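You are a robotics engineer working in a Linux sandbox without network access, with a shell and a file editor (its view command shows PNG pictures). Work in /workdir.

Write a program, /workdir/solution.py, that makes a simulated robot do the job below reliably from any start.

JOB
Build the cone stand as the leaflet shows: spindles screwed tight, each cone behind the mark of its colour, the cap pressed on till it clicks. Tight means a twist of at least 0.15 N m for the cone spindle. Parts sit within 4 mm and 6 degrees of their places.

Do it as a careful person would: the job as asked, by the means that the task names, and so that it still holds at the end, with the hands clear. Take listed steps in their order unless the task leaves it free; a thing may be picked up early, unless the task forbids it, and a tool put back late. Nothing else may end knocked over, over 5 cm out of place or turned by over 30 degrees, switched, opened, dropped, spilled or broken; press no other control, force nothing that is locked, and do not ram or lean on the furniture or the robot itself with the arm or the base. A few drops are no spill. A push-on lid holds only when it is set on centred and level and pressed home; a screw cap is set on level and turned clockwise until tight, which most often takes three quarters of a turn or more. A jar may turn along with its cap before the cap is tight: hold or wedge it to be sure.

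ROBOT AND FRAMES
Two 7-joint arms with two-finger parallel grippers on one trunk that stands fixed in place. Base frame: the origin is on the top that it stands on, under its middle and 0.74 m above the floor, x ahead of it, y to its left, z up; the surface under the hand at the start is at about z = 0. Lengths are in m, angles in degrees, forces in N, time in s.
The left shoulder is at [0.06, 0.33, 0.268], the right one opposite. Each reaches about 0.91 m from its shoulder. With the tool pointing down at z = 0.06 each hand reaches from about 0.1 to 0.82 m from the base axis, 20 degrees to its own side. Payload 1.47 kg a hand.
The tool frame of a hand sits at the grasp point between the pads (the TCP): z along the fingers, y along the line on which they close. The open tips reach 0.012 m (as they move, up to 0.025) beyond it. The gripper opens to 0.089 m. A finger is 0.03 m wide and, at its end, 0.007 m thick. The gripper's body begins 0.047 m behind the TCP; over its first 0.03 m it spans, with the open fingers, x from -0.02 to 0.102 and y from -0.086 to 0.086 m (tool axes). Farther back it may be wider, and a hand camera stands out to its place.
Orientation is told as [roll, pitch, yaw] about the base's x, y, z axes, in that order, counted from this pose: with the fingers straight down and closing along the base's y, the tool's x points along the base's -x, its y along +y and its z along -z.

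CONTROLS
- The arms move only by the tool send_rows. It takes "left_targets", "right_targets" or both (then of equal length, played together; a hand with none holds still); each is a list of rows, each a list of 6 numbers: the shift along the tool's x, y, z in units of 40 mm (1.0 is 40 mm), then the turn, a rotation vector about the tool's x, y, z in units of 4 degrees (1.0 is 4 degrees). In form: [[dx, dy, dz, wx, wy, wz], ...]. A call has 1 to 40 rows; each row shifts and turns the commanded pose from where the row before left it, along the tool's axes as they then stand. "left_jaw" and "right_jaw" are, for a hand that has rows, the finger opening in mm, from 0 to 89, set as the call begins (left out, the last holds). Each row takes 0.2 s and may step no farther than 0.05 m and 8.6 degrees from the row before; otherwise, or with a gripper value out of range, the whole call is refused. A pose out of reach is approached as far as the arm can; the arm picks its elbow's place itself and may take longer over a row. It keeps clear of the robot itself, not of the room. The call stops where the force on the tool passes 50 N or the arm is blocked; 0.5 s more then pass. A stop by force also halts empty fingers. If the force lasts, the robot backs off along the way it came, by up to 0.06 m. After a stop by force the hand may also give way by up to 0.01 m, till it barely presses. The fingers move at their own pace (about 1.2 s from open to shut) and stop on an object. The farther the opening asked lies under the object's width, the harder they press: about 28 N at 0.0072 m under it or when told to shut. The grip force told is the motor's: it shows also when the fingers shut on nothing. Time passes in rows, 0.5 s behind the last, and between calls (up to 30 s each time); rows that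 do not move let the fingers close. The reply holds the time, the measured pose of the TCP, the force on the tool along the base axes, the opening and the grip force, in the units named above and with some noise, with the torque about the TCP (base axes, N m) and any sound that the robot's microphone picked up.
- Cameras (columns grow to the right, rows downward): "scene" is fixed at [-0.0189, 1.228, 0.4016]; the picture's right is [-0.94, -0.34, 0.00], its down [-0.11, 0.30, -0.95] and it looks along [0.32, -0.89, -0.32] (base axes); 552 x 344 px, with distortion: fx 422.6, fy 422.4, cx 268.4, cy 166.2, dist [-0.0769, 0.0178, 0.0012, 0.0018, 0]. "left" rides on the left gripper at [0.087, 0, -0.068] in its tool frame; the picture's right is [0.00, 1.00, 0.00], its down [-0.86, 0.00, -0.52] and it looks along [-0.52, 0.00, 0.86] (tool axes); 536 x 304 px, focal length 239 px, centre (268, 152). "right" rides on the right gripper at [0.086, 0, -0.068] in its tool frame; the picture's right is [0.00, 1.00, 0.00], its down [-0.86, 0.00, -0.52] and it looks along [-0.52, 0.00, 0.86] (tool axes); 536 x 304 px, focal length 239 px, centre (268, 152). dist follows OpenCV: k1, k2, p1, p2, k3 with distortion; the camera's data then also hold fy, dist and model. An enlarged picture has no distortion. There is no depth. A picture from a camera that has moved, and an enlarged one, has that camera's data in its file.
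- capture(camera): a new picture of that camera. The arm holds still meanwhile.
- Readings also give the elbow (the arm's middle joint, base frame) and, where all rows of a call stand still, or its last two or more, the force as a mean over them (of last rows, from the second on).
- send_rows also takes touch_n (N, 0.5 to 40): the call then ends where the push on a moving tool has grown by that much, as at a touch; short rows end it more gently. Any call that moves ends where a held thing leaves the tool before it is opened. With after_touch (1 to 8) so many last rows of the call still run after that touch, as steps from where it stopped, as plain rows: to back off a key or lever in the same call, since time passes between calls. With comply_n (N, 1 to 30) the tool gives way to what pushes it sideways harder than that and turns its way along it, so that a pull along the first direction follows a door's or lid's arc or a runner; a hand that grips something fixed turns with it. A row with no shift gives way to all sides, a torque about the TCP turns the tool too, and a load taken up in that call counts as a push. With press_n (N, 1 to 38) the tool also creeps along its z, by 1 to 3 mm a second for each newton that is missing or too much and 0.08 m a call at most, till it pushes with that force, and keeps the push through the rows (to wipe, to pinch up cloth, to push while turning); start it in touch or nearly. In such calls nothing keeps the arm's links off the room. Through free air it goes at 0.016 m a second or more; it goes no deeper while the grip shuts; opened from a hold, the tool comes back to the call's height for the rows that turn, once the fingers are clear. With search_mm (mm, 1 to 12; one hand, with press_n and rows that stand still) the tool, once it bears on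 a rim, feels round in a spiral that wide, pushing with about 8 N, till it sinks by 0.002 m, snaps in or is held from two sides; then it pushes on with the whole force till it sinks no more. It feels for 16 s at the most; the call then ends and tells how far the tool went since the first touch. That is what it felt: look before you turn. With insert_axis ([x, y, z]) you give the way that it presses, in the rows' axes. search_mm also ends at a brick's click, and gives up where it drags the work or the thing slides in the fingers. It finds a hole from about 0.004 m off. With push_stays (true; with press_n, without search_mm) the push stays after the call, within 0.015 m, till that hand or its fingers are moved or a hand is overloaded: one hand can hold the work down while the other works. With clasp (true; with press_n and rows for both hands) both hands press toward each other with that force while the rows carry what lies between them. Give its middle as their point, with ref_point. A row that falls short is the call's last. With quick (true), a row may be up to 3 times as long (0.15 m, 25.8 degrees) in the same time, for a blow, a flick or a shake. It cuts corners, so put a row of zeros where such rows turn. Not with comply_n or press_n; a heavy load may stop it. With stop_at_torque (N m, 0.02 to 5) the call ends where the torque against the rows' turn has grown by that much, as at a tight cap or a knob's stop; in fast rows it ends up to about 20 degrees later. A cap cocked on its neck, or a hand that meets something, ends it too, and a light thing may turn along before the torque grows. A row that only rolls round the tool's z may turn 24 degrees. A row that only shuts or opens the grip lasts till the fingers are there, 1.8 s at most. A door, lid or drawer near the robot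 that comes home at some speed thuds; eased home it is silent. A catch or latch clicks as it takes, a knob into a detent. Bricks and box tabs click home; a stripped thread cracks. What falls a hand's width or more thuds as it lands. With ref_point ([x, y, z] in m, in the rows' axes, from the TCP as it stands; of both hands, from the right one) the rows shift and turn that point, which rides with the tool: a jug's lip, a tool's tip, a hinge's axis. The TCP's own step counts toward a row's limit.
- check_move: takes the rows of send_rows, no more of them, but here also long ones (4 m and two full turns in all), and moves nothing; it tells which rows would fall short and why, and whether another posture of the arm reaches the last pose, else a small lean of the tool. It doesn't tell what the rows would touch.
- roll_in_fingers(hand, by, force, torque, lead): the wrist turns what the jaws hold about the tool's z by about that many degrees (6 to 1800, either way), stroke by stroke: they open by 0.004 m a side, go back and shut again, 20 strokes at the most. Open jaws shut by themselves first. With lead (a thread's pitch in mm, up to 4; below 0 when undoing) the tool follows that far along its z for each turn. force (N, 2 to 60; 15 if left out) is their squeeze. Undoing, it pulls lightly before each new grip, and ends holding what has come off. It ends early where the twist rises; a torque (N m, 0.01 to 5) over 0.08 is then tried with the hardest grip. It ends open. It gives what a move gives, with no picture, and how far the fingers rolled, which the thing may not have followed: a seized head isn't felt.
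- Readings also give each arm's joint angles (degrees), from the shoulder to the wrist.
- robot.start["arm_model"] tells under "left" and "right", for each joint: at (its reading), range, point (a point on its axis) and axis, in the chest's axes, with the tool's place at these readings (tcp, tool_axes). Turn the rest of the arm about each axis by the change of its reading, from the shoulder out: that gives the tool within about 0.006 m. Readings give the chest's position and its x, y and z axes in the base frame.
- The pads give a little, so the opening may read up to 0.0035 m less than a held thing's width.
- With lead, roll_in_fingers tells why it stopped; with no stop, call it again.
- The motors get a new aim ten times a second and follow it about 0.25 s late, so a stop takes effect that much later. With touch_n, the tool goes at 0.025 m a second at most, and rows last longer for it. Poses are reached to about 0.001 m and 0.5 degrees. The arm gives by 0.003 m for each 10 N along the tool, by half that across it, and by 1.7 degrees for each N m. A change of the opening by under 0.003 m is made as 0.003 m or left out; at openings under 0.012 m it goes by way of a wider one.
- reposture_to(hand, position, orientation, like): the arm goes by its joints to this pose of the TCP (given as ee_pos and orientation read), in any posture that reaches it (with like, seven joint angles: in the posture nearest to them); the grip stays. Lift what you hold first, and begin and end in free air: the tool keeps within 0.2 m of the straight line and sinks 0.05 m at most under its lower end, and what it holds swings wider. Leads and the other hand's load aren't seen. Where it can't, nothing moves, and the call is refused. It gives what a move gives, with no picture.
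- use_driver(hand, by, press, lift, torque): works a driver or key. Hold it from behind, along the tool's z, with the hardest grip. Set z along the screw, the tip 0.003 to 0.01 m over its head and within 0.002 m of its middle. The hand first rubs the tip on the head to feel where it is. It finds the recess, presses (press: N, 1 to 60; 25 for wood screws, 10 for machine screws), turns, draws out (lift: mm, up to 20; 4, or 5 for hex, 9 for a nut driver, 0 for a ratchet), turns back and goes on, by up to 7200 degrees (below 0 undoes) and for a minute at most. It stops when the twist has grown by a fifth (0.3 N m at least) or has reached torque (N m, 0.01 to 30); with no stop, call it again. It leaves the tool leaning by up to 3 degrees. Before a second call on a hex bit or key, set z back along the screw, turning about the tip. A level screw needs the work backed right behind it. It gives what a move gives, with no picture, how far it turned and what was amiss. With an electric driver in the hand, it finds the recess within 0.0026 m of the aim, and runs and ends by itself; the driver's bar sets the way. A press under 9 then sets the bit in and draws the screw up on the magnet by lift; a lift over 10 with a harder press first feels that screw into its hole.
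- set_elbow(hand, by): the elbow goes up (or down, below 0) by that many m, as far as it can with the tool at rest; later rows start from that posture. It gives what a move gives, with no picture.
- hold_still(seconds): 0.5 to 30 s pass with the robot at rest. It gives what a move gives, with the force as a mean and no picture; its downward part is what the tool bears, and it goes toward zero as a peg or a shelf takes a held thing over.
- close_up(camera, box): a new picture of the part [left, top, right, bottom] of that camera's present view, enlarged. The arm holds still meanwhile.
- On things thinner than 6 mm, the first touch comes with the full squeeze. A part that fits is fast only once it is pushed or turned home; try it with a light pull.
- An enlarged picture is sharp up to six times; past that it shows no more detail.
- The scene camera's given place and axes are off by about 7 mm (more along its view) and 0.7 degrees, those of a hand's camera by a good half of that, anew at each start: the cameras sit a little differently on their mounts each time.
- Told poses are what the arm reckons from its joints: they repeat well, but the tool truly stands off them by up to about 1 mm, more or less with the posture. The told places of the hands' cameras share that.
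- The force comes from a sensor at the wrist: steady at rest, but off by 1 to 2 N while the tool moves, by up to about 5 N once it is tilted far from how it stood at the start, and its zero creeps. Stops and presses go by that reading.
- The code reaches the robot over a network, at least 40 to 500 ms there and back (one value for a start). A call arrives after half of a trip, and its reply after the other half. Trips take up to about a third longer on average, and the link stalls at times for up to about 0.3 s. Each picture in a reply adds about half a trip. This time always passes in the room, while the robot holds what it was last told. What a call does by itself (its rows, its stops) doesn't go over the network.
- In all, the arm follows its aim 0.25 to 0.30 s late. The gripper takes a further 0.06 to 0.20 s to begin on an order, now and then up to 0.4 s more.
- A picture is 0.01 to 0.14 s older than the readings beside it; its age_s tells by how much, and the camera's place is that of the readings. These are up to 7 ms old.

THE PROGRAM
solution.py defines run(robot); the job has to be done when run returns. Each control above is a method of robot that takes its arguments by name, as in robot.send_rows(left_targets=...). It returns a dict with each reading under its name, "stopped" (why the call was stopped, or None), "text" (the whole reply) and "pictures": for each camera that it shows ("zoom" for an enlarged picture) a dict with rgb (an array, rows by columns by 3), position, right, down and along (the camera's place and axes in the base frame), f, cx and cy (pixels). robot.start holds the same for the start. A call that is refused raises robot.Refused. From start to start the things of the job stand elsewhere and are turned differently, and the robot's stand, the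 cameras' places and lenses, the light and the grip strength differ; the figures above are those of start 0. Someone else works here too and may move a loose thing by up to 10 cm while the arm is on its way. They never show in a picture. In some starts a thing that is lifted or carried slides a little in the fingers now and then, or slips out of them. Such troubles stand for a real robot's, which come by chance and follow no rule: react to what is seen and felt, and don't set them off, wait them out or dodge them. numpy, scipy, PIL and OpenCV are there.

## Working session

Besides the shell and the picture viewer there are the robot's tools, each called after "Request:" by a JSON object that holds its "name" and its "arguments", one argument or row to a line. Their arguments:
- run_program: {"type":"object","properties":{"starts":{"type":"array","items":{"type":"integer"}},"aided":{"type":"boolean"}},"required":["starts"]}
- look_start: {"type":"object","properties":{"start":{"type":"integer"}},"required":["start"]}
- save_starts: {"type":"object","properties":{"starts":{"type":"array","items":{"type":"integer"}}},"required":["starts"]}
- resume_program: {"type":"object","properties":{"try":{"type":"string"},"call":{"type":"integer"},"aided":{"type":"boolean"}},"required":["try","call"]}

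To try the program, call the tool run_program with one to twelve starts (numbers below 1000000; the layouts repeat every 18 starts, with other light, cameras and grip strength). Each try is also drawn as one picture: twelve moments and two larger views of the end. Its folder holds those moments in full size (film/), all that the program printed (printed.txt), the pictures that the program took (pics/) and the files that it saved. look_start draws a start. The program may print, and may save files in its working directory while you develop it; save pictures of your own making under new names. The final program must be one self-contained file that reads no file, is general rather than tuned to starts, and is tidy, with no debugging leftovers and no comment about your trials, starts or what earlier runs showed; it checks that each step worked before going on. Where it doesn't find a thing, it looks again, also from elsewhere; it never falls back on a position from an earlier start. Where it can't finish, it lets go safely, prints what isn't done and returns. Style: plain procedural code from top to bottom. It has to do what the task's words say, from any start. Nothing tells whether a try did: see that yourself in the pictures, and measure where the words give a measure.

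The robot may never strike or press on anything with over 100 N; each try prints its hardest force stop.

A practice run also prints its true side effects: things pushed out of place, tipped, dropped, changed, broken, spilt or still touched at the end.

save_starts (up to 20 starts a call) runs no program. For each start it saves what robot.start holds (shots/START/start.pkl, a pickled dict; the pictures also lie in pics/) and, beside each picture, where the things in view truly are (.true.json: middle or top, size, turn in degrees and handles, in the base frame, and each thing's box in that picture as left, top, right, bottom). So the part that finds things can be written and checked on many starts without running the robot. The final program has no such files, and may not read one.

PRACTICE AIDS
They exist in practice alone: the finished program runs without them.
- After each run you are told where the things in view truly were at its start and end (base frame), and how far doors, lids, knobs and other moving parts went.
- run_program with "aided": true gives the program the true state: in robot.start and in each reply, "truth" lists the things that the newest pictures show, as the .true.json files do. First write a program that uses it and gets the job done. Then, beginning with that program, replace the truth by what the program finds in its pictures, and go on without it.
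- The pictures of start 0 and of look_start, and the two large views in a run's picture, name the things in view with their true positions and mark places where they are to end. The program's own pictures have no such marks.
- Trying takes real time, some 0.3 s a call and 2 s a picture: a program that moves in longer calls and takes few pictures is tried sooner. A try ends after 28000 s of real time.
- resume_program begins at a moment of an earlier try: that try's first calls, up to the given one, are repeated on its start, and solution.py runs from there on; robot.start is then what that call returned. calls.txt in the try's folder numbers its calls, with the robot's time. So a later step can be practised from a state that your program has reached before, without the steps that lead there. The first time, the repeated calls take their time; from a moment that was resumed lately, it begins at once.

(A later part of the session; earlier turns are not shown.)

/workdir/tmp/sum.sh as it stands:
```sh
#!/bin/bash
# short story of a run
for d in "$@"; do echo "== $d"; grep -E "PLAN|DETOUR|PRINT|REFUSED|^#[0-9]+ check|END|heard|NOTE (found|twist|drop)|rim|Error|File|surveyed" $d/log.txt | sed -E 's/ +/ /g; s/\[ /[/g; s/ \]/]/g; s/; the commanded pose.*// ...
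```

Request:
{"name": "run_program", "arguments": {
  "starts": [109,115,121,128,129,130,132,134,136,137,140,143],
  "aided": true
}}

```text
start 109: the program ran to its end; ended at 995 s after 554 calls; force stops 0; side effects: none; picture: runs/026_start109/film.png
truly, at the start (base frame, m): cone dish middle [0.12, 0.804, 0.007], turned -10.0 degrees; thread cone middle [0.363, 0.428, 0.084], turned 1.0 degrees; cone dish middle [0.325, 0.795, 0.007], turned 176.0 degrees; thread cone middle [0.388, 0.586, 0.084], turned 14.0 degrees; lower pole middle [0.385, 0.325, 0.087], turned -90.0 degrees; upper pole middle [0.385, 0.235, 0.094], turned -90.0 degrees; thread guide bar middle [0.376, 0.093, 0.008], turned 3.0 degrees; cone spindle middle [0.27, 0.245, 0.048], turned 20.0 degrees; cone spindle middle [0.33, 0.259, 0.01], turned -102.0 degrees; leaflet middle [0.591, 0.408, 0.133], turned -93.0 degrees; base foam middle [0.29, -0.095, 0.012], turned 0.0 degrees; cone stand base middle [0.225, 0.45, 0.026], turned -90.0 degrees; latex layer middle [0.29, -0.183, 0.012], turned 0.0 degrees; pocket spring middle [0.355, -0.274, 0.05], turned 70.0 degrees
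truly, at the end (base frame, m): cone dish middle [0.225, 0.535, 0.025], turned -63.0 degrees; thread cone middle [0.225, 0.536, 0.105], turned -25.0 degrees; cone dish middle [0.225, 0.364, 0.025], turned 173.0 degrees; thread cone middle [0.225, 0.365, 0.105], turned -6.0 degrees; lower pole middle [0.225, 0.45, 0.093], turned 0.0 degrees; upper pole middle [0.226, 0.45, 0.222], turned -90.0 degrees; thread guide bar middle [0.226, 0.45, 0.288], turned 90.0 degrees; pole cap middle [0.226, 0.45, 0.305], turned 150.0 degrees
The spindle is tight at 0.22 N m.
The spindle is tight at 0.21 N m.
Trouble: the yellow cone has slid between the fingers, or its place has shifted.

start 115: the program ran to its end; ended at 1030 s after 569 calls; force stops 0; side effects: none; picture: runs/026_start115/film.png
truly, at the start (base frame, m): cone dish middle [0.167, 0.726, 0.007], turned -118.0 degrees; thread cone middle [0.387, 0.422, 0.084], turned 3.0 degrees; cone dish middle [0.351, 0.765, 0.007], turned 136.0 degrees; thread cone middle [0.378, 0.567, 0.084], turned 22.0 degrees; lower pole middle [0.385, 0.325, 0.087], turned -90.0 degrees; upper pole middle [0.385, 0.235, 0.094], turned -90.0 degrees; thread guide bar middle [0.288, 0.095, 0.008], turned 35.0 degrees; cone spindle middle [0.242, 0.254, 0.01], turned -150.0 degrees; cone spindle middle [0.303, 0.247, 0.048], turned 7.0 degrees; cone stand base middle [0.225, 0.45, 0.026], turned -90.0 degrees; base foam middle [0.29, -0.095, 0.012], turned 0.0 degrees; latex layer middle [0.29, -0.183, 0.012], turned 0.0 degrees; pocket spring middle [0.355, -0.274, 0.05], turned 70.0 degrees
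truly, at the end (base frame, m): cone dish middle [0.225, 0.364, 0.025], turned -142.0 degrees; thread cone middle [0.226, 0.536, 0.105], turned 30.0 degrees; cone dish middle [0.224, 0.535, 0.025], turned 135.0 degrees; thread cone middle [0.226, 0.365, 0.105], turned 9.0 degrees; lower pole middle [0.225, 0.45, 0.093], turned 0.0 degrees; upper pole middle [0.226, 0.45, 0.222], turned 0.0 degrees; thread guide bar middle [0.226, 0.451, 0.288], turned 90.0 degrees; pole cap middle [0.226, 0.45, 0.305], turned 137.0 degrees
The spindle is tight at 0.29 N m.
The spindle is tight at 0.33 N m.
Trouble: the upper pole has slid between the fingers, or its place has shifted.

start 121: the program ran to its end; ended at 1061 s after 592 calls; force stops 0; side effects: none; picture: runs/026_start121/film.png
truly, at the start (base frame, m): cone dish middle [0.061, 0.763, 0.007], turned -124.0 degrees; thread cone middle [0.416, 0.425, 0.084], turned -9.0 degrees; cone dish middle [0.3, 0.8, 0.007], turned -43.0 degrees; thread cone middle [0.4, 0.567, 0.084], turned 30.0 degrees; lower pole middle [0.385, 0.325, 0.087], turned -90.0 degrees; upper pole middle [0.385, 0.235, 0.094], turned -90.0 degrees; thread guide bar middle [0.159, 0.088, 0.008], turned -88.0 degrees; cone spindle middle [0.247, 0.21, 0.01], turned 83.0 degrees; cone spindle middle [0.343, 0.25, 0.01], turned -88.0 degrees; pole cap middle [0.292, 0.234, 0.009], turned 2.0 degrees; base foam middle [0.29, -0.095, 0.012], turned 0.0 degrees; leaflet middle [0.613, 0.417, 0.133], turned -95.0 degrees; latex layer middle [0.29, -0.183, 0.012], turned 0.0 degrees; pocket spring middle [0.355, -0.274, 0.05], turned 70.0 degrees; cone stand base middle [0.225, 0.45, 0.026], turned -90.0 degrees
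truly, at the end (base frame, m): cone dish middle [0.224, 0.365, 0.025], turned 157.0 degrees; thread cone middle [0.226, 0.536, 0.105], turned 25.0 degrees; cone dish middle [0.225, 0.535, 0.025], turned -52.0 degrees; thread cone middle [0.226, 0.365, 0.105], turned -1.0 degrees; lower pole middle [0.225, 0.45, 0.093], turned 0.0 degrees; upper pole middle [0.226, 0.45, 0.222], turned -90.0 degrees; thread guide bar middle [0.226, 0.45, 0.288], turned 89.0 degrees; pole cap middle [0.226, 0.45, 0.305], turned 123.0 degrees
The spindle is tight at 0.26 N m.
The spindle is tight at 0.26 N m.

start 128: the program ran to its end; ended at 1787 s after 1060 calls; force stops 0; side effects: none; picture: runs/026_start128/film.png
truly, at the start (base frame, m): cone dish middle [0.201, 0.721, 0.007], turned -110.0 degrees; thread cone middle [0.403, 0.454, 0.084], turned 22.0 degrees; cone dish middle [0.395, 0.803, 0.007], turned -17.0 degrees; thread cone middle [0.367, 0.621, 0.084], turned 83.0 degrees; lower pole middle [0.385, 0.325, 0.087], turned -90.0 degrees; upper pole middle [0.385, 0.235, 0.094], turned -90.0 degrees; thread guide bar middle [0.297, 0.119, 0.008], turned 5.0 degrees; cone spindle middle [0.235, 0.254, 0.048], turned 2.0 degrees; cone spindle middle [0.281, 0.253, 0.048], turned -7.0 degrees; base foam middle [0.29, -0.095, 0.012], turned 0.0 degrees; latex layer middle [0.29, -0.183, 0.012], turned 0.0 degrees; pocket spring middle [0.355, -0.274, 0.05], turned 70.0 degrees; cone stand base middle [0.225, 0.45, 0.026], turned -90.0 degrees
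truly, at the end (base frame, m): cone dish middle [0.225, 0.535, 0.025], turned -13.0 degrees; thread cone middle [0.225, 0.535, 0.105], turned 46.0 degrees; cone dish middle [0.224, 0.364, 0.025], turned -57.0 degrees; thread cone middle [0.225, 0.365, 0.105], turned 44.0 degrees; lower pole middle [0.225, 0.45, 0.093], turned 0.0 degrees; upper pole middle [0.225, 0.449, 0.222], turned -91.0 degrees; thread guide bar middle [0.225, 0.45, 0.288], turned 89.0 degrees; pole cap middle [0.225, 0.449, 0.305], turned 46.0 degrees
Trouble: the dish slipped out of the fingers.
Trouble: the dish jams above its place.
Trouble: the dish jams above its place.
Trouble: the dish jams above its place.
Trouble: the dish slipped out of the fingers.
Trouble: the dish jams above its place.
Trouble: the dish jams above its place.
The spindle is tight at 0.26 N m.
The spindle is tight at 0.29 N m.
Trouble: the cap has slid between the fingers, or its place has shifted.
Trouble: the cap has slid between the fingers, or its place has shifted.
Trouble: the cap has slid between the fingers, or its place has shifted.

start 129: the program ran to its end; ended at 1119 s after 597 calls; force stops 0; side effects: none; picture: runs/026_start129/film.png
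truly, at the start (base frame, m): cone dish middle [0.015, 0.574, 0.007], turned -55.0 degrees; thread cone middle [0.369, 0.407, 0.084], turned -77.0 degrees; cone dish middle [0.283, 0.777, 0.007], turned 18.0 degrees; thread cone middle [0.381, 0.547, 0.084], turned 26.0 degrees; lower pole middle [0.385, 0.325, 0.087], turned -90.0 degrees; upper pole middle [0.385, 0.235, 0.094], turned -90.0 degrees; thread guide bar middle [0.244, 0.079, 0.008], turned 134.0 degrees; cone spindle middle [0.199, 0.198, 0.048], turned 3.0 degrees; cone spindle middle [0.314, 0.221, 0.01], turned -95.0 degrees; pole cap middle [0.235, 0.247, 0.009], turned 19.0 degrees; leaflet middle [0.599, 0.476, 0.133], turned -81.0 degrees; cone stand base middle [0.225, 0.45, 0.026], turned -90.0 degrees; base foam middle [0.29, -0.095, 0.012], turned 0.0 degrees; latex layer middle [0.29, -0.183, 0.012], turned 0.0 degrees
truly, at the end (base frame, m): cone dish middle [0.224, 0.364, 0.025], turned -117.0 degrees; thread cone middle [0.224, 0.535, 0.105], turned -39.0 degrees; cone dish middle [0.223, 0.535, 0.025], turned 13.0 degrees; thread cone middle [0.226, 0.365, 0.105], turned -7.0 degrees; lower pole middle [0.224, 0.45, 0.093], turned 0.0 degrees; upper pole middle [0.224, 0.45, 0.222], turned -91.0 degrees; thread guide bar middle [0.224, 0.45, 0.288], turned -91.0 degrees; pole cap middle [0.224, 0.45, 0.305], turned 143.0 degrees
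The spindle is tight at 0.31 N m.
The spindle is tight at 0.37 N m.
Trouble: the red cone is not where it was.

start 130: the program ran to its end; ended at 945 s after 548 calls; force stops 0; side effects: none; picture: runs/026_start130/film.png
truly, at the start (base frame, m): cone dish middle [0.216, 0.791, 0.007], turned 8.0 degrees; thread cone middle [0.385, 0.415, 0.084], turned 38.0 degrees; cone dish middle [0.384, 0.72, 0.007], turned 150.0 degrees; thread cone middle [0.402, 0.562, 0.084], turned -81.0 degrees; lower pole middle [0.385, 0.325, 0.087], turned -90.0 degrees; upper pole middle [0.385, 0.235, 0.094], turned -90.0 degrees; thread guide bar middle [0.305, 0.039, 0.008], turned -37.0 degrees; cone spindle middle [0.254, 0.219, 0.048], turned 9.0 degrees; cone spindle middle [0.323, 0.267, 0.048], turned -4.0 degrees; pole cap middle [0.185, 0.227, 0.009], turned -168.0 degrees; leaflet middle [0.587, 0.448, 0.133], turned -93.0 degrees; cone stand base middle [0.225, 0.45, 0.026], turned -90.0 degrees; base foam middle [0.29, -0.095, 0.012], turned 0.0 degrees; latex layer middle [0.29, -0.183, 0.012], turned 0.0 degrees; pocket spring middle [0.355, -0.274, 0.05], turned 70.0 degrees
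truly, at the end (base frame, m): cone dish middle [0.223, 0.535, 0.025], turned -16.0 degrees; thread cone middle [0.223, 0.536, 0.105], turned 67.0 degrees; cone dish middle [0.223, 0.365, 0.025], turned 138.0 degrees; thread cone middle [0.225, 0.365, 0.105], turned -100.0 degrees; lower pole middle [0.224, 0.45, 0.093], turned 0.0 degrees; upper pole middle [0.224, 0.45, 0.222], turned -91.0 degrees; thread guide bar middle [0.225, 0.45, 0.288], turned 89.0 degrees; pole cap middle [0.224, 0.45, 0.305], turned -40.0 degrees
The spindle is tight at 0.35 N m.
The spindle is tight at 0.33 N m.

start 132: the program ran to its end; ended at 1072 s after 627 calls; force stops 0; side effects: none; picture: runs/026_start132/film.png
truly, at the start (base frame, m): cone dish middle [0.11, 0.703, 0.007], turned 90.0 degrees; thread cone middle [0.4, 0.445, 0.084], turned -11.0 degrees; cone dish middle [0.347, 0.737, 0.007], turned 13.0 degrees; thread cone middle [0.417, 0.579, 0.084], turned 90.0 degrees; lower pole middle [0.385, 0.325, 0.087], turned -90.0 degrees; upper pole middle [0.385, 0.235, 0.094], turned -90.0 degrees; thread guide bar middle [0.21, 0.086, 0.008], turned -124.0 degrees; cone spindle middle [0.248, 0.243, 0.01], turned -87.0 degrees; cone spindle middle [0.322, 0.243, 0.048], turned 1.0 degrees; pole cap middle [0.19, 0.264, 0.009], turned 12.0 degrees; leaflet middle [0.607, 0.425, 0.133], turned -85.0 degrees; base foam middle [0.29, -0.095, 0.012], turned 0.0 degrees; cone stand base middle [0.225, 0.45, 0.026], turned -90.0 degrees; latex layer middle [0.29, -0.183, 0.012], turned 0.0 degrees; pocket spring middle [0.355, -0.274, 0.05], turned 70.0 degrees
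truly, at the end (base frame, m): cone dish middle [0.225, 0.365, 0.025], turned 9.0 degrees; thread cone middle [0.225, 0.536, 0.105], turned 16.0 degrees; cone dish middle [0.225, 0.535, 0.025], turned 11.0 degrees; thread cone middle [0.226, 0.366, 0.105], turned 62.0 degrees; lower pole middle [0.225, 0.45, 0.093], turned 0.0 degrees; upper pole middle [0.225, 0.45, 0.222], turned -90.0 degrees; thread guide bar middle [0.225, 0.45, 0.288], turned 89.0 degrees; pole cap middle [0.225, 0.45, 0.305], turned 166.0 degrees
The spindle is tight at 0.27 N m.
Trouble: the spindle has slid between the fingers, or its place has shifted.
The spindle is tight at 0.28 N m.
Trouble: the cap is not where it was.

start 134: the program ran to its end; ended at 1185 s after 632 calls; force stops 0; side effects: none; picture: runs/026_start134/film.png
truly, at the start (base frame, m): cone dish middle [0.155, 0.216, 0.007], turned -88.0 degrees; thread cone middle [0.407, -0.18, 0.084], turned -14.0 degrees; cone dish middle [0.399, 0.136, 0.007], turned -99.0 degrees; thread cone middle [0.407, -0.04, 0.084], turned -163.0 degrees; lower pole middle [0.385, -0.275, 0.087], turned -90.0 degrees; upper pole middle [0.385, -0.365, 0.094], turned -90.0 degrees; thread guide bar middle [0.186, -0.532, 0.008], turned 34.0 degrees; cone spindle middle [0.254, -0.362, 0.01], turned 149.0 degrees; cone spindle middle [0.205, -0.414, 0.048], turned 22.0 degrees; leaflet middle [0.603, -0.12, 0.133], turned -95.0 degrees; base foam middle [0.29, -0.695, 0.012], turned 0.0 degrees; latex layer middle [0.29, -0.783, 0.012], turned 0.0 degrees; cone stand base middle [0.225, -0.15, 0.026], turned -90.0 degrees; pocket spring middle [0.355, -0.874, 0.05], turned 70.0 degrees; pocket spring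 middle [0.355, -0.958, 0.05], turned 0.0 degrees
truly, at the end (base frame, m): cone dish middle [0.225, -0.236, 0.025], turned -54.0 degrees; thread cone middle [0.226, -0.065, 0.105], turned 35.0 degrees; cone dish middle [0.225, -0.065, 0.025], turned -85.0 degrees; thread cone middle [0.226, -0.234, 0.105], turned 172.0 degrees; upper pole middle [0.224, -0.15, 0.222], turned 0.0 degrees; thread guide bar middle [0.225, -0.15, 0.288], turned -91.0 degrees; pole cap middle [0.224, -0.15, 0.305], turned 32.0 degrees
Trouble: the dish is not where it was.
Trouble: the right hand did not get where it should (out of reach).
The spindle is tight at 0.29 N m.
The spindle is tight at 0.37 N m.

start 136: the program ran to its end; ended at 933 s after 587 calls; force stops 0; side effects: none; picture: runs/026_start136/film.png
truly, at the start (base frame, m): cone dish middle [0.09, 0.084, 0.007], turned -130.0 degrees; thread cone middle [0.393, -0.065, 0.084], turned 41.0 degrees; cone dish middle [0.219, 0.199, 0.007], turned 170.0 degrees; thread cone middle [0.301, 0.03, 0.084], turned 65.0 degrees; lower pole middle [0.467, -0.134, 0.087], turned -45.0 degrees; upper pole middle [0.53, -0.198, 0.094], turned -45.0 degrees; thread guide bar middle [0.596, -0.335, 0.008], turned 55.0 degrees; cone spindle middle [0.423, -0.273, 0.01], turned -102.0 degrees; cone spindle middle [0.495, -0.251, 0.01], turned -41.0 degrees; pole cap middle [0.288, -0.386, 0.009], turned 27.0 degrees; leaflet middle [0.549, 0.066, 0.133], turned -48.0 degrees; cone stand base middle [0.265, -0.159, 0.026], turned -45.0 degrees
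truly, at the end (base frame, m): cone dish middle [0.325, -0.219, 0.025], turned -155.0 degrees; thread cone middle [0.206, -0.098, 0.105], turned 54.0 degrees; cone dish middle [0.205, -0.099, 0.025], turned 154.0 degrees; thread cone middle [0.326, -0.219, 0.105], turned 31.0 degrees; lower pole middle [0.265, -0.159, 0.093], turned -135.0 degrees; upper pole middle [0.265, -0.159, 0.222], turned -46.0 degrees; thread guide bar middle [0.265, -0.159, 0.288], turned -46.0 degrees; pole cap middle [0.265, -0.159, 0.305], turned -10.0 degrees
The spindle is tight at 0.29 N m.
The spindle is tight at 0.32 N m.

start 137: the program ran to its end; ended at 1032 s after 616 calls; force stops 0; side effects: none; picture: runs/026_start137/film.png
truly, at the start (base frame, m): cone dish middle [0.09, 0.726, 0.007], turned 168.0 degrees; thread cone middle [0.365, 0.38, 0.084], turned 83.0 degrees; cone dish middle [0.388, 0.767, 0.007], turned 84.0 degrees; thread cone middle [0.389, 0.56, 0.084], turned 46.0 degrees; lower pole middle [0.385, 0.275, 0.087], turned -90.0 degrees; upper pole middle [0.385, 0.185, 0.094], turned -90.0 degrees; thread guide bar middle [0.442, 0.149, 0.008], turned 84.0 degrees; cone spindle middle [0.235, 0.21, 0.048], turned 33.0 degrees; cone spindle middle [0.201, 0.116, 0.01], turned -161.0 degrees; leaflet middle [0.586, 0.389, 0.133], turned -91.0 degrees; cone stand base middle [0.225, 0.4, 0.026], turned -90.0 degrees; base foam middle [0.29, -0.145, 0.012], turned 0.0 degrees; latex layer middle [0.29, -0.233, 0.012], turned 0.0 degrees; pocket spring middle [0.355, -0.324, 0.05], turned 70.0 degrees
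truly, at the end (base frame, m): cone dish middle [0.225, 0.485, 0.025], turned 131.0 degrees; thread cone middle [0.224, 0.484, 0.105], turned 118.0 degrees; cone dish middle [0.225, 0.316, 0.025], turned 11.0 degrees; thread cone middle [0.225, 0.315, 0.105], turned -3.0 degrees; lower pole middle [0.225, 0.4, 0.093], turned -90.0 degrees; upper pole middle [0.225, 0.4, 0.222], turned -90.0 degrees; thread guide bar middle [0.225, 0.4, 0.288], turned -90.0 degrees; pole cap middle [0.225, 0.4, 0.305], turned 130.0 degrees
The spindle is tight at 0.30 N m.
The spindle is tight at 0.40 N m.
Trouble: something has been moved.

start 140: the program ran to its end; ended at 923 s after 575 calls; force stops 0; side effects: none; picture: runs/026_start140/film.png
truly, at the start (base frame, m): cone dish middle [0.207, 0.676, 0.007], turned -51.0 degrees; thread cone middle [0.412, 0.376, 0.084], turned 92.0 degrees; cone dish middle [0.415, 0.738, 0.007], turned -67.0 degrees; thread cone middle [0.414, 0.506, 0.084], turned 60.0 degrees; lower pole middle [0.385, 0.275, 0.087], turned -90.0 degrees; upper pole middle [0.385, 0.185, 0.094], turned -90.0 degrees; thread guide bar middle [0.22, 0.09, 0.008], turned 11.0 degrees; cone spindle middle [0.228, 0.207, 0.048], turned 29.0 degrees; cone spindle middle [0.297, 0.171, 0.048], turned -12.0 degrees; leaflet middle [0.618, 0.387, 0.133], turned -92.0 degrees; base foam middle [0.29, -0.145, 0.012], turned 0.0 degrees; cone stand base middle [0.225, 0.4, 0.026], turned -90.0 degrees; latex layer middle [0.29, -0.233, 0.012], turned 0.0 degrees; pocket spring middle [0.355, -0.324, 0.05], turned 70.0 degrees
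truly, at the end (base frame, m): cone dish middle [0.224, 0.314, 0.025], turned -113.0 degrees; thread cone middle [0.226, 0.486, 0.105], turned 135.0 degrees; cone dish middle [0.225, 0.486, 0.025], turned -62.0 degrees; thread cone middle [0.225, 0.315, 0.105], turned 11.0 degrees; lower pole middle [0.225, 0.4, 0.093], turned -90.0 degrees; upper pole middle [0.225, 0.4, 0.222], turned -91.0 degrees; thread guide bar middle [0.225, 0.399, 0.288], turned 89.0 degrees; pole cap middle [0.225, 0.4, 0.305], turned -161.0 degrees
The spindle is tight at 0.27 N m.
The spindle is tight at 0.31 N m.
Trouble: the yellow cone is not where it was.

start 143: the program ran to its end; ended at 1102 s after 630 calls; force stops 0; side effects: none; picture: runs/026_start143/film.png
truly, at the start (base frame, m): cone dish middle [0.1, 0.729, 0.007], turned 20.0 degrees; thread cone middle [0.364, 0.37, 0.084], turned 2.0 degrees; cone dish middle [0.38, 0.666, 0.007], turned 154.0 degrees; thread cone middle [0.403, 0.509, 0.084], turned 34.0 degrees; lower pole middle [0.385, 0.275, 0.087], turned -90.0 degrees; upper pole middle [0.385, 0.185, 0.094], turned -90.0 degrees; thread guide bar middle [0.042, 0.159, 0.008], turned -9.0 degrees; cone spindle middle [0.226, 0.203, 0.048], turned -10.0 degrees; cone spindle middle [0.309, 0.178, 0.01], turned -129.0 degrees; leaflet middle [0.61, 0.36, 0.133], turned -89.0 degrees; cone stand base middle [0.225, 0.4, 0.026], turned -90.0 degrees; base foam middle [0.29, -0.145, 0.012], turned 0.0 degrees
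truly, at the end (base frame, m): cone dish middle [0.224, 0.315, 0.025], turned -97.0 degrees; thread cone middle [0.226, 0.486, 0.105], turned 40.0 degrees; cone dish middle [0.225, 0.484, 0.025], turned 163.0 degrees; thread cone middle [0.226, 0.315, 0.105], turned -6.0 degrees; lower pole middle [0.225, 0.4, 0.093], turned -90.0 degrees; upper pole middle [0.225, 0.399, 0.222], turned -90.0 degrees; thread guide bar middle [0.225, 0.4, 0.288], turned 89.0 degrees; pole cap middle [0.225, 0.399, 0.305], turned 45.0 degrees
The spindle is tight at 0.29 N m.
The spindle is tight at 0.34 N m.
Trouble: the cap has slid between the fingers, or its place has shifted.
Trouble: the cap has slid between the fingers, or its place has shifted.
```

```bash
cd /workdir && W=170 tmp/sum.sh runs/026_start128 runs/026_start134 runs/026_start109 runs/026_start121
```

```text
== runs/026_start128
CHECKPOINT 46 surveyed real 229
PRINT Trouble: the dish slipped out of the fingers.
NOTE found dish [168.9 581. 35.8] lean 180
PLAN shove dish cost 10.1 [108.5 530.5 31.1] [142.3 558.7 31.1] lean 20 [-66. -22. 1. 158. -9. 63. -20.]
NOTE found dish [196. 607.7 16.2] lean 17
PRINT Trouble: the dish jams above its place.
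   hops 2  rim [0.1 -0.3] sunk 5.1 [-0.4 0.5 -0.4]
PRINT Trouble: the dish jams above its place.
DETOUR to [264.8 737.9 0.] lean 0 cost 0.0 [-63. 13. -0. 130. -0. 38. -3.]
DETOUR to [264.8 737.9 0.] lean 0 cost 0.1 [-65. 12. 1. 131. -0. 37. -3.]
PRINT Trouble: the dish jams above its place.
DETOUR to [264.8 737.9 0.] lean 0 cost 0.0 [-64. 13. 1. 130. -0. 38. -3.]
PRINT Trouble: the dish slipped out of the fingers.
NOTE found dish [199.6 616.6 14.3] lean 15
PRINT Trouble: the dish jams above its place.
DETOUR to [264.8 737.9 0.] lean 0 cost 0.1 [-66. 12. 2. 131. -1. 37. -3.]
PRINT Trouble: the dish jams above its place.
DETOUR to [264.8 737.9 0.] lean 0 cost 0.1 [-66. 12. 3. 131. -1. 38. -3.]
PLAN pick dish left tilt 10 cost 3.7 at [199.6 616.6 14.3] lean 15 [-62. -15. -4. 149. 1. 51. 22.]
DETOUR to [424.8 777.9 0.] lean 0 cost 5.4 [-48. 26. -3. 114. -1. 31. 10.]
DETOUR to [424.8 777.9 0.] lean 0 cost 1.0 [-51. 31. -0. 101. 0. 47. 9.]
   hops 2  rim [-0.4 0.7] sunk 4.8 [0.3 0.5 -0.4]
PLAN pick spindle left tilt -10 cost 0.7 at [232. 251.1 0.] lean 0 [22. -44. 0. 161. 2. 73. 9.]
PLAN reach tilt 0 cost 0.0 [-52. -42. 1. 156. 0. 66. -2.]
NOTE twist 0.04
NOTE twist 0.22
NOTE twist 0.22
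PLAN reach tilt 30 cost 10.2 [52. 50. -96. 134. 28. 81. 122.]
NOTE twist 0.261
PRINT The spindle is tight at 0.26 N m.
PLAN pick spindle left tilt -10 cost 0.5 at [279.7 252.5 0.] lean 0 [25. -34. -0. 156. -4. 67. -21.]
PLAN reach tilt 0 cost 2.7 [42. -87. -34. 164. -35. 100. 3.]
NOTE twist 0.24
NOTE twist 0.24
PLAN reach tilt 30 cost 3.9 [-0. -32. -40. 157. -2. 73. -141.]
NOTE twist 0.29
PRINT The spindle is tight at 0.29 N m.
PLAN pick cap left tilt -37 cost 1.3 at [124. 264.9 0.] lean 0 [38. -16. 1. 158. 2. 75. 2.]
#978 check left hand would fall short: row 1, 2, 3, 4, 5 (row 1: the arm would meet the robot's body; short by 0.03 m and 0.0 degrees; another posture of the arm reaches 
PRINT Trouble: the cap has slid between the fingers, or its place has shifted.
PRINT Trouble: the cap has slid between the fingers, or its place has shifted.
PRINT Trouble: the cap has slid between the fingers, or its place has shifted.
DETOUR to [244.8 717.9 0.] lean 0 cost 0.6 [-64. 32. 2. 99. -3. 82. -2.]
#1043 t1766 send_r l {targets: 1} p[224.8 448.7 324.1] heard: snap
END real 3194 calls 1060 views 204
== runs/026_start134
CHECKPOINT 49 surveyed real 255
PRINT Trouble: the dish is not where it was.
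NOTE found dish [384.4 184. 1.1] lean 1
#89 reposture_to {'like': [80, 23, 1, 106, 0, 51, 22]} REFUSED the robot refused: it found no way there; nothing moved
#91 reposture_to {'like': [80, 23, 1, 106, 0, 51, 22]} REFUSED the robot refused: it found no way there; nothing moved
#93 reposture_to {'like': [80, 23, 1, 106, 0, 51, 22]} REFUSED the robot refused: it found no way there; nothing moved
#95 reposture_to {'like': [80, 23, 1, 106, 0, 51, 22]} REFUSED the robot refused: it found no way there; nothing moved
PRINT Trouble: the right hand did not get where it should (out of reach).
PLAN pick dish right tilt -20 cost 2.4 at [156.3 216.2 0.] lean 0 [69. 29. -0. 97. 22. 62. 60.]
PLAN pick spindle right tilt -20 cost 0.7 at [202.6 -414.3 0.] lean 0 [-32. -34. 1. 156. 0. 78. 0.]
   hops 2  rim [-0.8 -0.7] sunk 4.8 [-0.3 -1.1 -0.5]
PLAN reach tilt 0 cost 0.1 [58. -30. 0. 149. 0. 61. -12.]
NOTE twist 0.03
NOTE twist 0.29
NOTE twist 0.29
PLAN reach tilt 30 cost 3.7 [-56. 31. 96. 137. -7. 65. -120.]
NOTE twist 0.29
PRINT The spindle is tight at 0.29 N m.
PLAN pick spindle right tilt -105 cost 0.9 at [293. -385.9 13.3] lean 94 [-13. -34. -1. 166. 3. 59. 15.]
DETOUR to [119.2 109.3 13.3] lean 94 cost 5.6 [82. 11. -1. 134. -19. 35. -84.]
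PLAN pick spindle right tilt -55 cost 2.8 at [119. 108.8 13.3] lean 94 [9. 41. 54. 108. 1. 67. -120.]
PLAN reach tilt 0 cost 1.5 [30. -63. 0. 165. 0. 78. 0.]
NOTE twist 0.03
NOTE twist 0.25
NOTE twist 0.27
PLAN reach tilt 30 cost 3.4 [21. -41. 46. 161. 4. 68. 123.]
NOTE twist 0.374
PRINT The spindle is tight at 0.37 N m.
PLAN pick cap right tilt -37 cost 2.1 at [107.1 -257. 0.] lean 0 [79. -18. -0. 160. -6. 76. -6.]
#589 check right hand would fall short: row 1, 2, 3, 4, 5 (row 1: the arm would meet the robot's body; short by 0.03 m and 0.0 degrees; another posture of the arm reaches
#611 t1154 send_r r {targets: 1} p[224.9 -130. 329.9] heard: snap
END real 2003 calls 632 views 112
== runs/026_start109
CHECKPOINT 44 surveyed real 238
PLAN pick spindle left tilt -10 cost 0.5 at [269.1 244.4 0.] lean 0 [28. -35. -1. 157. -4. 68. -18.]
PLAN reach tilt 0 cost 0.0 [-52. -42. 1. 156. 0. 66. -2.]
NOTE twist 0.15
NOTE twist 0.151
PLAN reach tilt 30 cost 3.6 [-83. -40. -4. 170. 33. 58. -115.]
NOTE twist 0.222
PRINT The spindle is tight at 0.22 N m.
PLAN pick spindle left tilt -65 cost 5.8 at [339.5 305.3 13.3] lean 94 [153. 36. -106. 152. 11. 54. 110.]
#246 reposture_to {'like': [33, -11, -47, 134, 6, 116, 78]} REFUSED the robot refused: it found no way there; nothing moved
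PLAN reach tilt 0 cost 2.7 [42. -87. -34. 164. -35. 100. 3.]
NOTE twist 0.14
NOTE twist 0.17
PLAN reach tilt 30 cost 3.9 [-13. -41. -39. 163. -2. 71. -129.]
NOTE twist 0.213
PRINT The spindle is tight at 0.21 N m.
PRINT Trouble: the yellow cone has slid between the fingers, or its place has shifted.
PLAN pick cap left tilt -37 cost 1.3 at [109.6 259.7 0.] lean 0 [57. -17. -1. 159. -1. 75. -0.]
#517 check left hand would fall short: row 1, 2, 3, 4, 5 (row 1: the arm would meet the robot's body; short by 0.03 m and 0.0 degrees; another posture of the arm reaches 
#536 t970 send_r l {targets: 1} p[226.5 463.5 326.4] heard: snap
END real 1817 calls 554 views 97
== runs/026_start121
CHECKPOINT 44 surveyed real 267
PLAN pick spindle left tilt -105 cost 1.3 at [241.1 164.4 13.3] lean 94 [43. -34. 2. 167. -9. 55. -46.]
DETOUR to [278.5 697.4 13.3] lean 94 cost 5.6 [-57. 8. -4. 137. -19. 34. -86.]
PLAN pick spindle left tilt -65 cost 2.4 at [279.5 698.3 13.3] lean 94 [-132. 28. 54. 117. 3. 60. -120.]
PLAN reach tilt 0 cost 0.0 [-51. -42. 0. 156. 0. 66. -2.]
NOTE twist 0.03
NOTE twist 0.25
NOTE twist 0.26
PLAN reach tilt 30 cost 3.6 [-85. -40. -1. 170. 35. 59. -117.]
NOTE twist 0.26
PRINT The spindle is tight at 0.26 N m.
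PLAN shove spindle cost 5.7 [332.7 316.2 31.] [336.9 192.3 31.] lean 28 [28. -43. -1. 178. -41. 44. -34.]
NOTE found spindle [347. 178.1 13.3] lean 94
PLAN pick spindle left tilt -55 cost 3.5 at [347. 178.1 13.3] lean 94 [99. 33. -51. 113. 1. 76. 140.]
PLAN reach tilt 0 cost 2.7 [42. -87. -34. 164. -35. 101. 3.]
NOTE twist 0.261
NOTE twist 0.261
PLAN reach tilt 30 cost 3.9 [-13. -41. -39. 163. -2. 71. -129.]
NOTE twist 0.261
PRINT The spindle is tight at 0.26 N m.
#575 t1040 send_r l {targets: 1} p[226.8 454.3 325.7] heard: snap
END real 1901 calls 592 views 108
```

```bash
cd /workdir && for d in runs/026_*; do echo $d $(grep -E "NOTE twist|PLAN reach" $d/log.txt | sed -E 's/NOTE twist//; s/PLAN reach tilt (-?[0-9]+).*/T\1:/'); done
```

```text
runs/026_start109 T0: 0.15 0.151 T30: 0.222 T0: 0.14 0.17 T30: 0.213
runs/026_start115 T0: 0.201 0.201 T30: 0.29 T0: 0.196 0.207 T30: 0.327
runs/026_start121 T0: 0.03 0.25 0.26 T30: 0.26 T0: 0.261 0.261 T30: 0.261
runs/026_start128 T0: 0.04 0.22 0.22 T30: 0.261 T0: 0.24 0.24 T30: 0.29
runs/026_start129 T0: 0.02 0.24 0.24 T30: 0.312 T0: 0.02 0.24 0.25 T30: 0.369
runs/026_start130 T0: 0.229 0.238 T30: 0.346 T0: 0.02 0.21 0.231 T30: 0.332
runs/026_start132 T0: 0.18 0.22 T30: 0.267 T0: 0.18 0.19 T30: 0.28
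runs/026_start134 T0: 0.03 0.29 0.29 T30: 0.29 T0: 0.03 0.25 0.27 T30: 0.374
runs/026_start136 T0: 0.2 0.23 T30: 0.289 T0: 0.02 0.19 0.24 T30: 0.324
runs/026_start137 T0: 0.02 0.03 0.3 0.3 T30: 0.3 T0: 0.03 0.26 0.26 T30: 0.401
runs/026_start140 T0: 0.23 0.23 T30: 0.269 T0: 0.22 0.24 T30: 0.308
runs/026_start143 T0: 0.02 0.229 0.229 T30: 0.287 T0: 0.03 0.21 0.21 T30: 0.339
```

```bash
cd /workdir && grep -nE "PLAN|DETOUR|PRINT|NOTE|rim|seated|CHECK" runs/026_start128/log.txt | head -60 | cut -c1-170
```

```text
41:CHECKPOINT 46 surveyed real 229
42:PLAN pick dish left tilt 0 cost 0.1 at [394.5 802.5   0. ] lean 0 [-56.  27.   2.  99.  -1.  53.  -3.]
63:PRINT Trouble: the dish slipped out of the fingers.
88:NOTE found dish [168.9 581.   35.8] lean 180
89:PLAN shove dish cost 10.1 [108.5 530.5  31.1] [142.3 558.7  31.1] lean 20 [-66. -22.   1. 158.  -9.  63. -20.]
113:NOTE found dish [196.  607.7  16.2] lean 17
114:PLAN pick dish left tilt 0 cost 0.1 at [202.4 721.8   0. ] lean 0 [-94.  -0.  24. 138.   0.  43.  21.]
135:   rim [-0.  -0.1] sunk 5.6 [ 0.1  0.2 -0.3]
160:PRINT Trouble: the dish jams above its place.
174:   rim [0.1 0.2] sunk -1.3 [-0.4 -0.5  0.1]
177:   rim [ 0.1 -0.3] sunk 5.1 [-0.4  0.5 -0.4]
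202:PRINT Trouble: the dish jams above its place.
206:DETOUR to [264.8 737.9   0. ] lean 0 cost 0.0 [-63.  13.  -0. 130.  -0.  38.  -3.]
213:   seated dish [264.8 738.1   0. ] lean 0.0
217:PLAN pick dish left tilt 0 cost 0.0 at [264.7 737.8   0. ] lean 0 [-66.   7.   3. 129.  -0.  44.  -3.]
226:DETOUR to [264.8 737.9   0. ] lean 0 cost 0.1 [-65.  12.   1. 131.  -0.  37.  -3.]
231:   seated dish [265.  737.7   0. ] lean 0.0
235:PLAN pick dish left tilt 0 cost 0.0 at [265.  737.1   0. ] lean 0 [-65.   7.   2. 129.  -0.  44.  -3.]
257:   rim [ 0.1 -0. ] sunk 5.9 [ 0.   0.4 -0.5]
282:PRINT Trouble: the dish jams above its place.
286:DETOUR to [264.8 737.9   0. ] lean 0 cost 0.0 [-64.  13.   1. 130.  -0.  38.  -3.]
293:   seated dish [264.9 738.7   0. ] lean 0.0
297:PLAN pick dish left tilt -20 cost 1.5 at [196.  607.7  16.2] lean 17 [-78.  20.   4. 112.   8.  84.  12.]
307:PRINT Trouble: the dish slipped out of the fingers.
333:NOTE found dish [199.6 616.6  14.3] lean 15
334:PLAN pick dish left tilt 0 cost 0.0 at [264.3 738.4   0. ] lean 0 [-67.   7.   3. 129.  -1.  44.  -3.]
357:   rim [ 0.2 -0.1] sunk 5.7 [-0.3  0.2 -0.2]
382:PRINT Trouble: the dish jams above its place.
388:DETOUR to [264.8 737.9   0. ] lean 0 cost 0.1 [-66.  12.   2. 131.  -1.  37.  -3.]
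395:   seated dish [265.2 738.2   0. ] lean 0.0
399:PLAN pick dish left tilt 0 cost 0.0 at [265.2 737.9   0. ] lean 0 [-66.   7.   2. 129.  -0.  44.  -3.]
421:   rim [0.5 0. ] sunk 4.9 [-0.3  0.4 -0.6]
446:PRINT Trouble: the dish jams above its place.
450:DETOUR to [264.8 737.9   0. ] lean 0 cost 0.1 [-66.  12.   3. 131.  -1.  38.  -3.]
457:   seated dish [265.1 738.1   0. ] lean 0.0
461:PLAN pick dish left tilt 10 cost 3.7 at [199.6 616.6  14.3] lean 15 [-62. -15.  -4. 149.   1.  51.  22.]
471:DETOUR to [424.8 777.9   0. ] lean 0 cost 5.4 [-48.  26.  -3. 114.  -1.  31.  10.]
477:   seated dish [424.7 777.9   0. ] lean 0.0
481:PLAN pick dish left tilt 0 cost 0.1 at [424.4 777.2   0. ] lean 0 [-50.  27.  -0. 100.   0.  53.   9.]
490:DETOUR to [424.8 777.9   0. ] lean 0 cost 1.0 [-51.  31.  -0. 101.   0.  47.   9.]
495:   seated dish [425.1 778.4   0. ] lean 0.0
499:PLAN pick dish left tilt 0 cost 0.0 at [265.3 738.3   0. ] lean 0 [-66.   7.   2. 129.  -0.  44.  -3.]
519:   rim [ 0.1 -0.2] sunk 5.2 [-0.7  0.2 -0.6]
521:   seated dish [224.9 535.2  18.3] lean 0.3
525:CHECKPOINT 535 done dish real 1654
526:PLAN pick dish left tilt -20 cost 0.8 at [425.  778.3   0. ] lean 0 [-53.  58.   1.  47.   2.  95.   7.]
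551:   rim [ 0.  -0.2] sunk -1.0 [ 0.7  0.6 -0.1]
554:   rim [-0.4  0.7] sunk 4.8 [ 0.3  0.5 -0.4]
556:   seated dish [224.9 364.7  18.3] lean 0.1
560:CHECKPOINT 569 done dish real 1744
561:PLAN pick spindle left tilt -10 cost 0.7 at [232.  251.1   0. ] lean 0 [ 22. -44.   0. 161.   2.  73.   9.]
583:   rim [0.5 0.5] sunk 4.9 [-0.4  2.3  0.2]
585:   seated spindle [225.5 535.2  39.5] lean 0.1
589:CHECKPOINT 598 before tighten real 1810
590:PLAN reach tilt 0 cost 0.0 [-52. -42.   1. 156.   0.  66.  -2.]
625:NOTE twist 0.04
668:NOTE twist 0.22
683:NOTE twist 0.22
687:PLAN reach tilt 30 cost 10.2 [ 52.  50. -96. 134.  28.  81. 122.]
700:NOTE twist 0.261
```

```bash
cd /workdir && awk '/PLAN reach tilt 30/{f=1;n++} f&&n==1{print} /PRINT The spindle is tight/{f=0}' runs/026_start121/log.txt | cut -c1-200
```

```text
PLAN reach tilt 30 cost 3.6 [ -85.  -40.   -1.  170.   35.   59. -117.]
#242 t450 repost l {like: [-86, -46, -2, 165, 31, 69, -111]} p[173.3 545.2 184.2] F[0.2, -0.2, -0.2] M[0.03, 0.02, 0.04] g27.9 q[ -82 -46  -6 165  28  67 -109]  
#243 t452 send_r l {targets: 2} p[173.7 544.3 134. ] F[0.0, -0.4, -0.7] M[0.04, -0.02, 0.06] g27.9 q[ -80 -40  -6 170  31  57 -114]  
#244 t453 send_r l {targets: 1, jaw: 40.0} p[173.6 544.3 134.1] F[0.1, -0.1, -0.4] M[0.02, 0.0, 0.05] g39.9 q[ -80 -40  -6 170  31  57 -114]  
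   match o35 v42 base sup 0.98 n 198 share 0.84 d [0.4 0.1 0. ] [0. 0. 0.] at [225.1 450.4   0. ]
#246 t458 send_r l {targets: 18, touch_n: 5} p[215.2 537.   60.8] F[0.2, -0.2, -0.5] M[0.03, 0.0, 0.06] g39.9 q[ -65 -22  -4 173  54  35 -126]  
#247 t459 hold_s l {seconds: 0.5} p[215.2 537.   60.9] F[0.1, -0.1, -0.5] M[0.01, -0.01, 0.05] g39.9 q[ -65 -22  -4 173  54  35 -126]  
#248 t460 send_r l {targets: 1, jaw: 0.0} p[215.2 536.8  60.9] F[0.5, -0.5, -0.5] M[-0.01, -0.02, 0.04] g23.9 q[ -65 -22  -4 173  54  35 -126]  
#249 t461 send_r l {targets: 1} p[215.3 537.3  60.8] F[1.3, -2.5, 0.0] M[-0.04, -0.05, 0.28] g23.9 q[ -66 -21  -5 172  52  37 -127]  
#250 t462 send_r l {targets: 1} p[215.1 538.   60.7] F[0.6, -2.9, 0.6] M[0.02, -0.03, 0.25] g23.9 q[ -66 -19  -5 171  50  38 -129]  
#251 t463 send_r l {targets: 1} p[215.1 538.5  60.7] F[0.2, -3.7, 1.2] M[0.04, -0.03, 0.21] g23.9 q[ -66 -18  -6 170  48  40 -131]  
#252 t464 send_r l {targets: 1} p[215.6 538.8  60.7] F[-2.2, -1.6, 0.3] M[-0.03, 0.03, 0.15] g23.9 q[ -66 -17  -6 168  46  41 -132]  
#253 t465 send_r l {targets: 1} p[215.3 539.6  60.8] F[-0.6, -2.3, 0.2] M[0.04, 0.02, 0.12] g23.5 q[ -66 -16  -6 167  44  42 -134]  
#254 t466 send_r l {targets: 1} p[215.8 539.9  60.8] F[0.3, -2.5, 0.3] M[-0.07, 0.06, 0.24] g23.5 q[ -66 -15  -7 166  43  43 -136]  
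#255 t467 send_r l {targets: 1} p[215.9 540.5  60.4] F[0.1, -0.1, -0.3] M[-0.03, -0.01, 0.36] g23.1 q[ -66 -14  -7 165  42  44 -137]  
NOTE twist 0.26
#256 t468 send_r l {targets: 1, jaw: 40.0} p[216.  540.7  60.4] F[0.3, 0.0, -0.2] M[-0.01, 0.03, 0.02] g39.7 q[ -66 -14  -7 165  42  44 -137]  
#257 t470 send_r l {targets: 6} p[178.7 563.  134.2] F[0.0, -0.4, -0.2] M[0.04, -0.01, 0.05] g39.7 q[ -75 -25 -10 159  27  62 -130]  
   match o36 v43 base sup 0.94 n 157 share 0.84 d [-0.1 -0.1  0. ] [ 0.  0. -0.] at [225.  450.4   0. ]
PRINT The spindle is tight at 0.26 N m.
```

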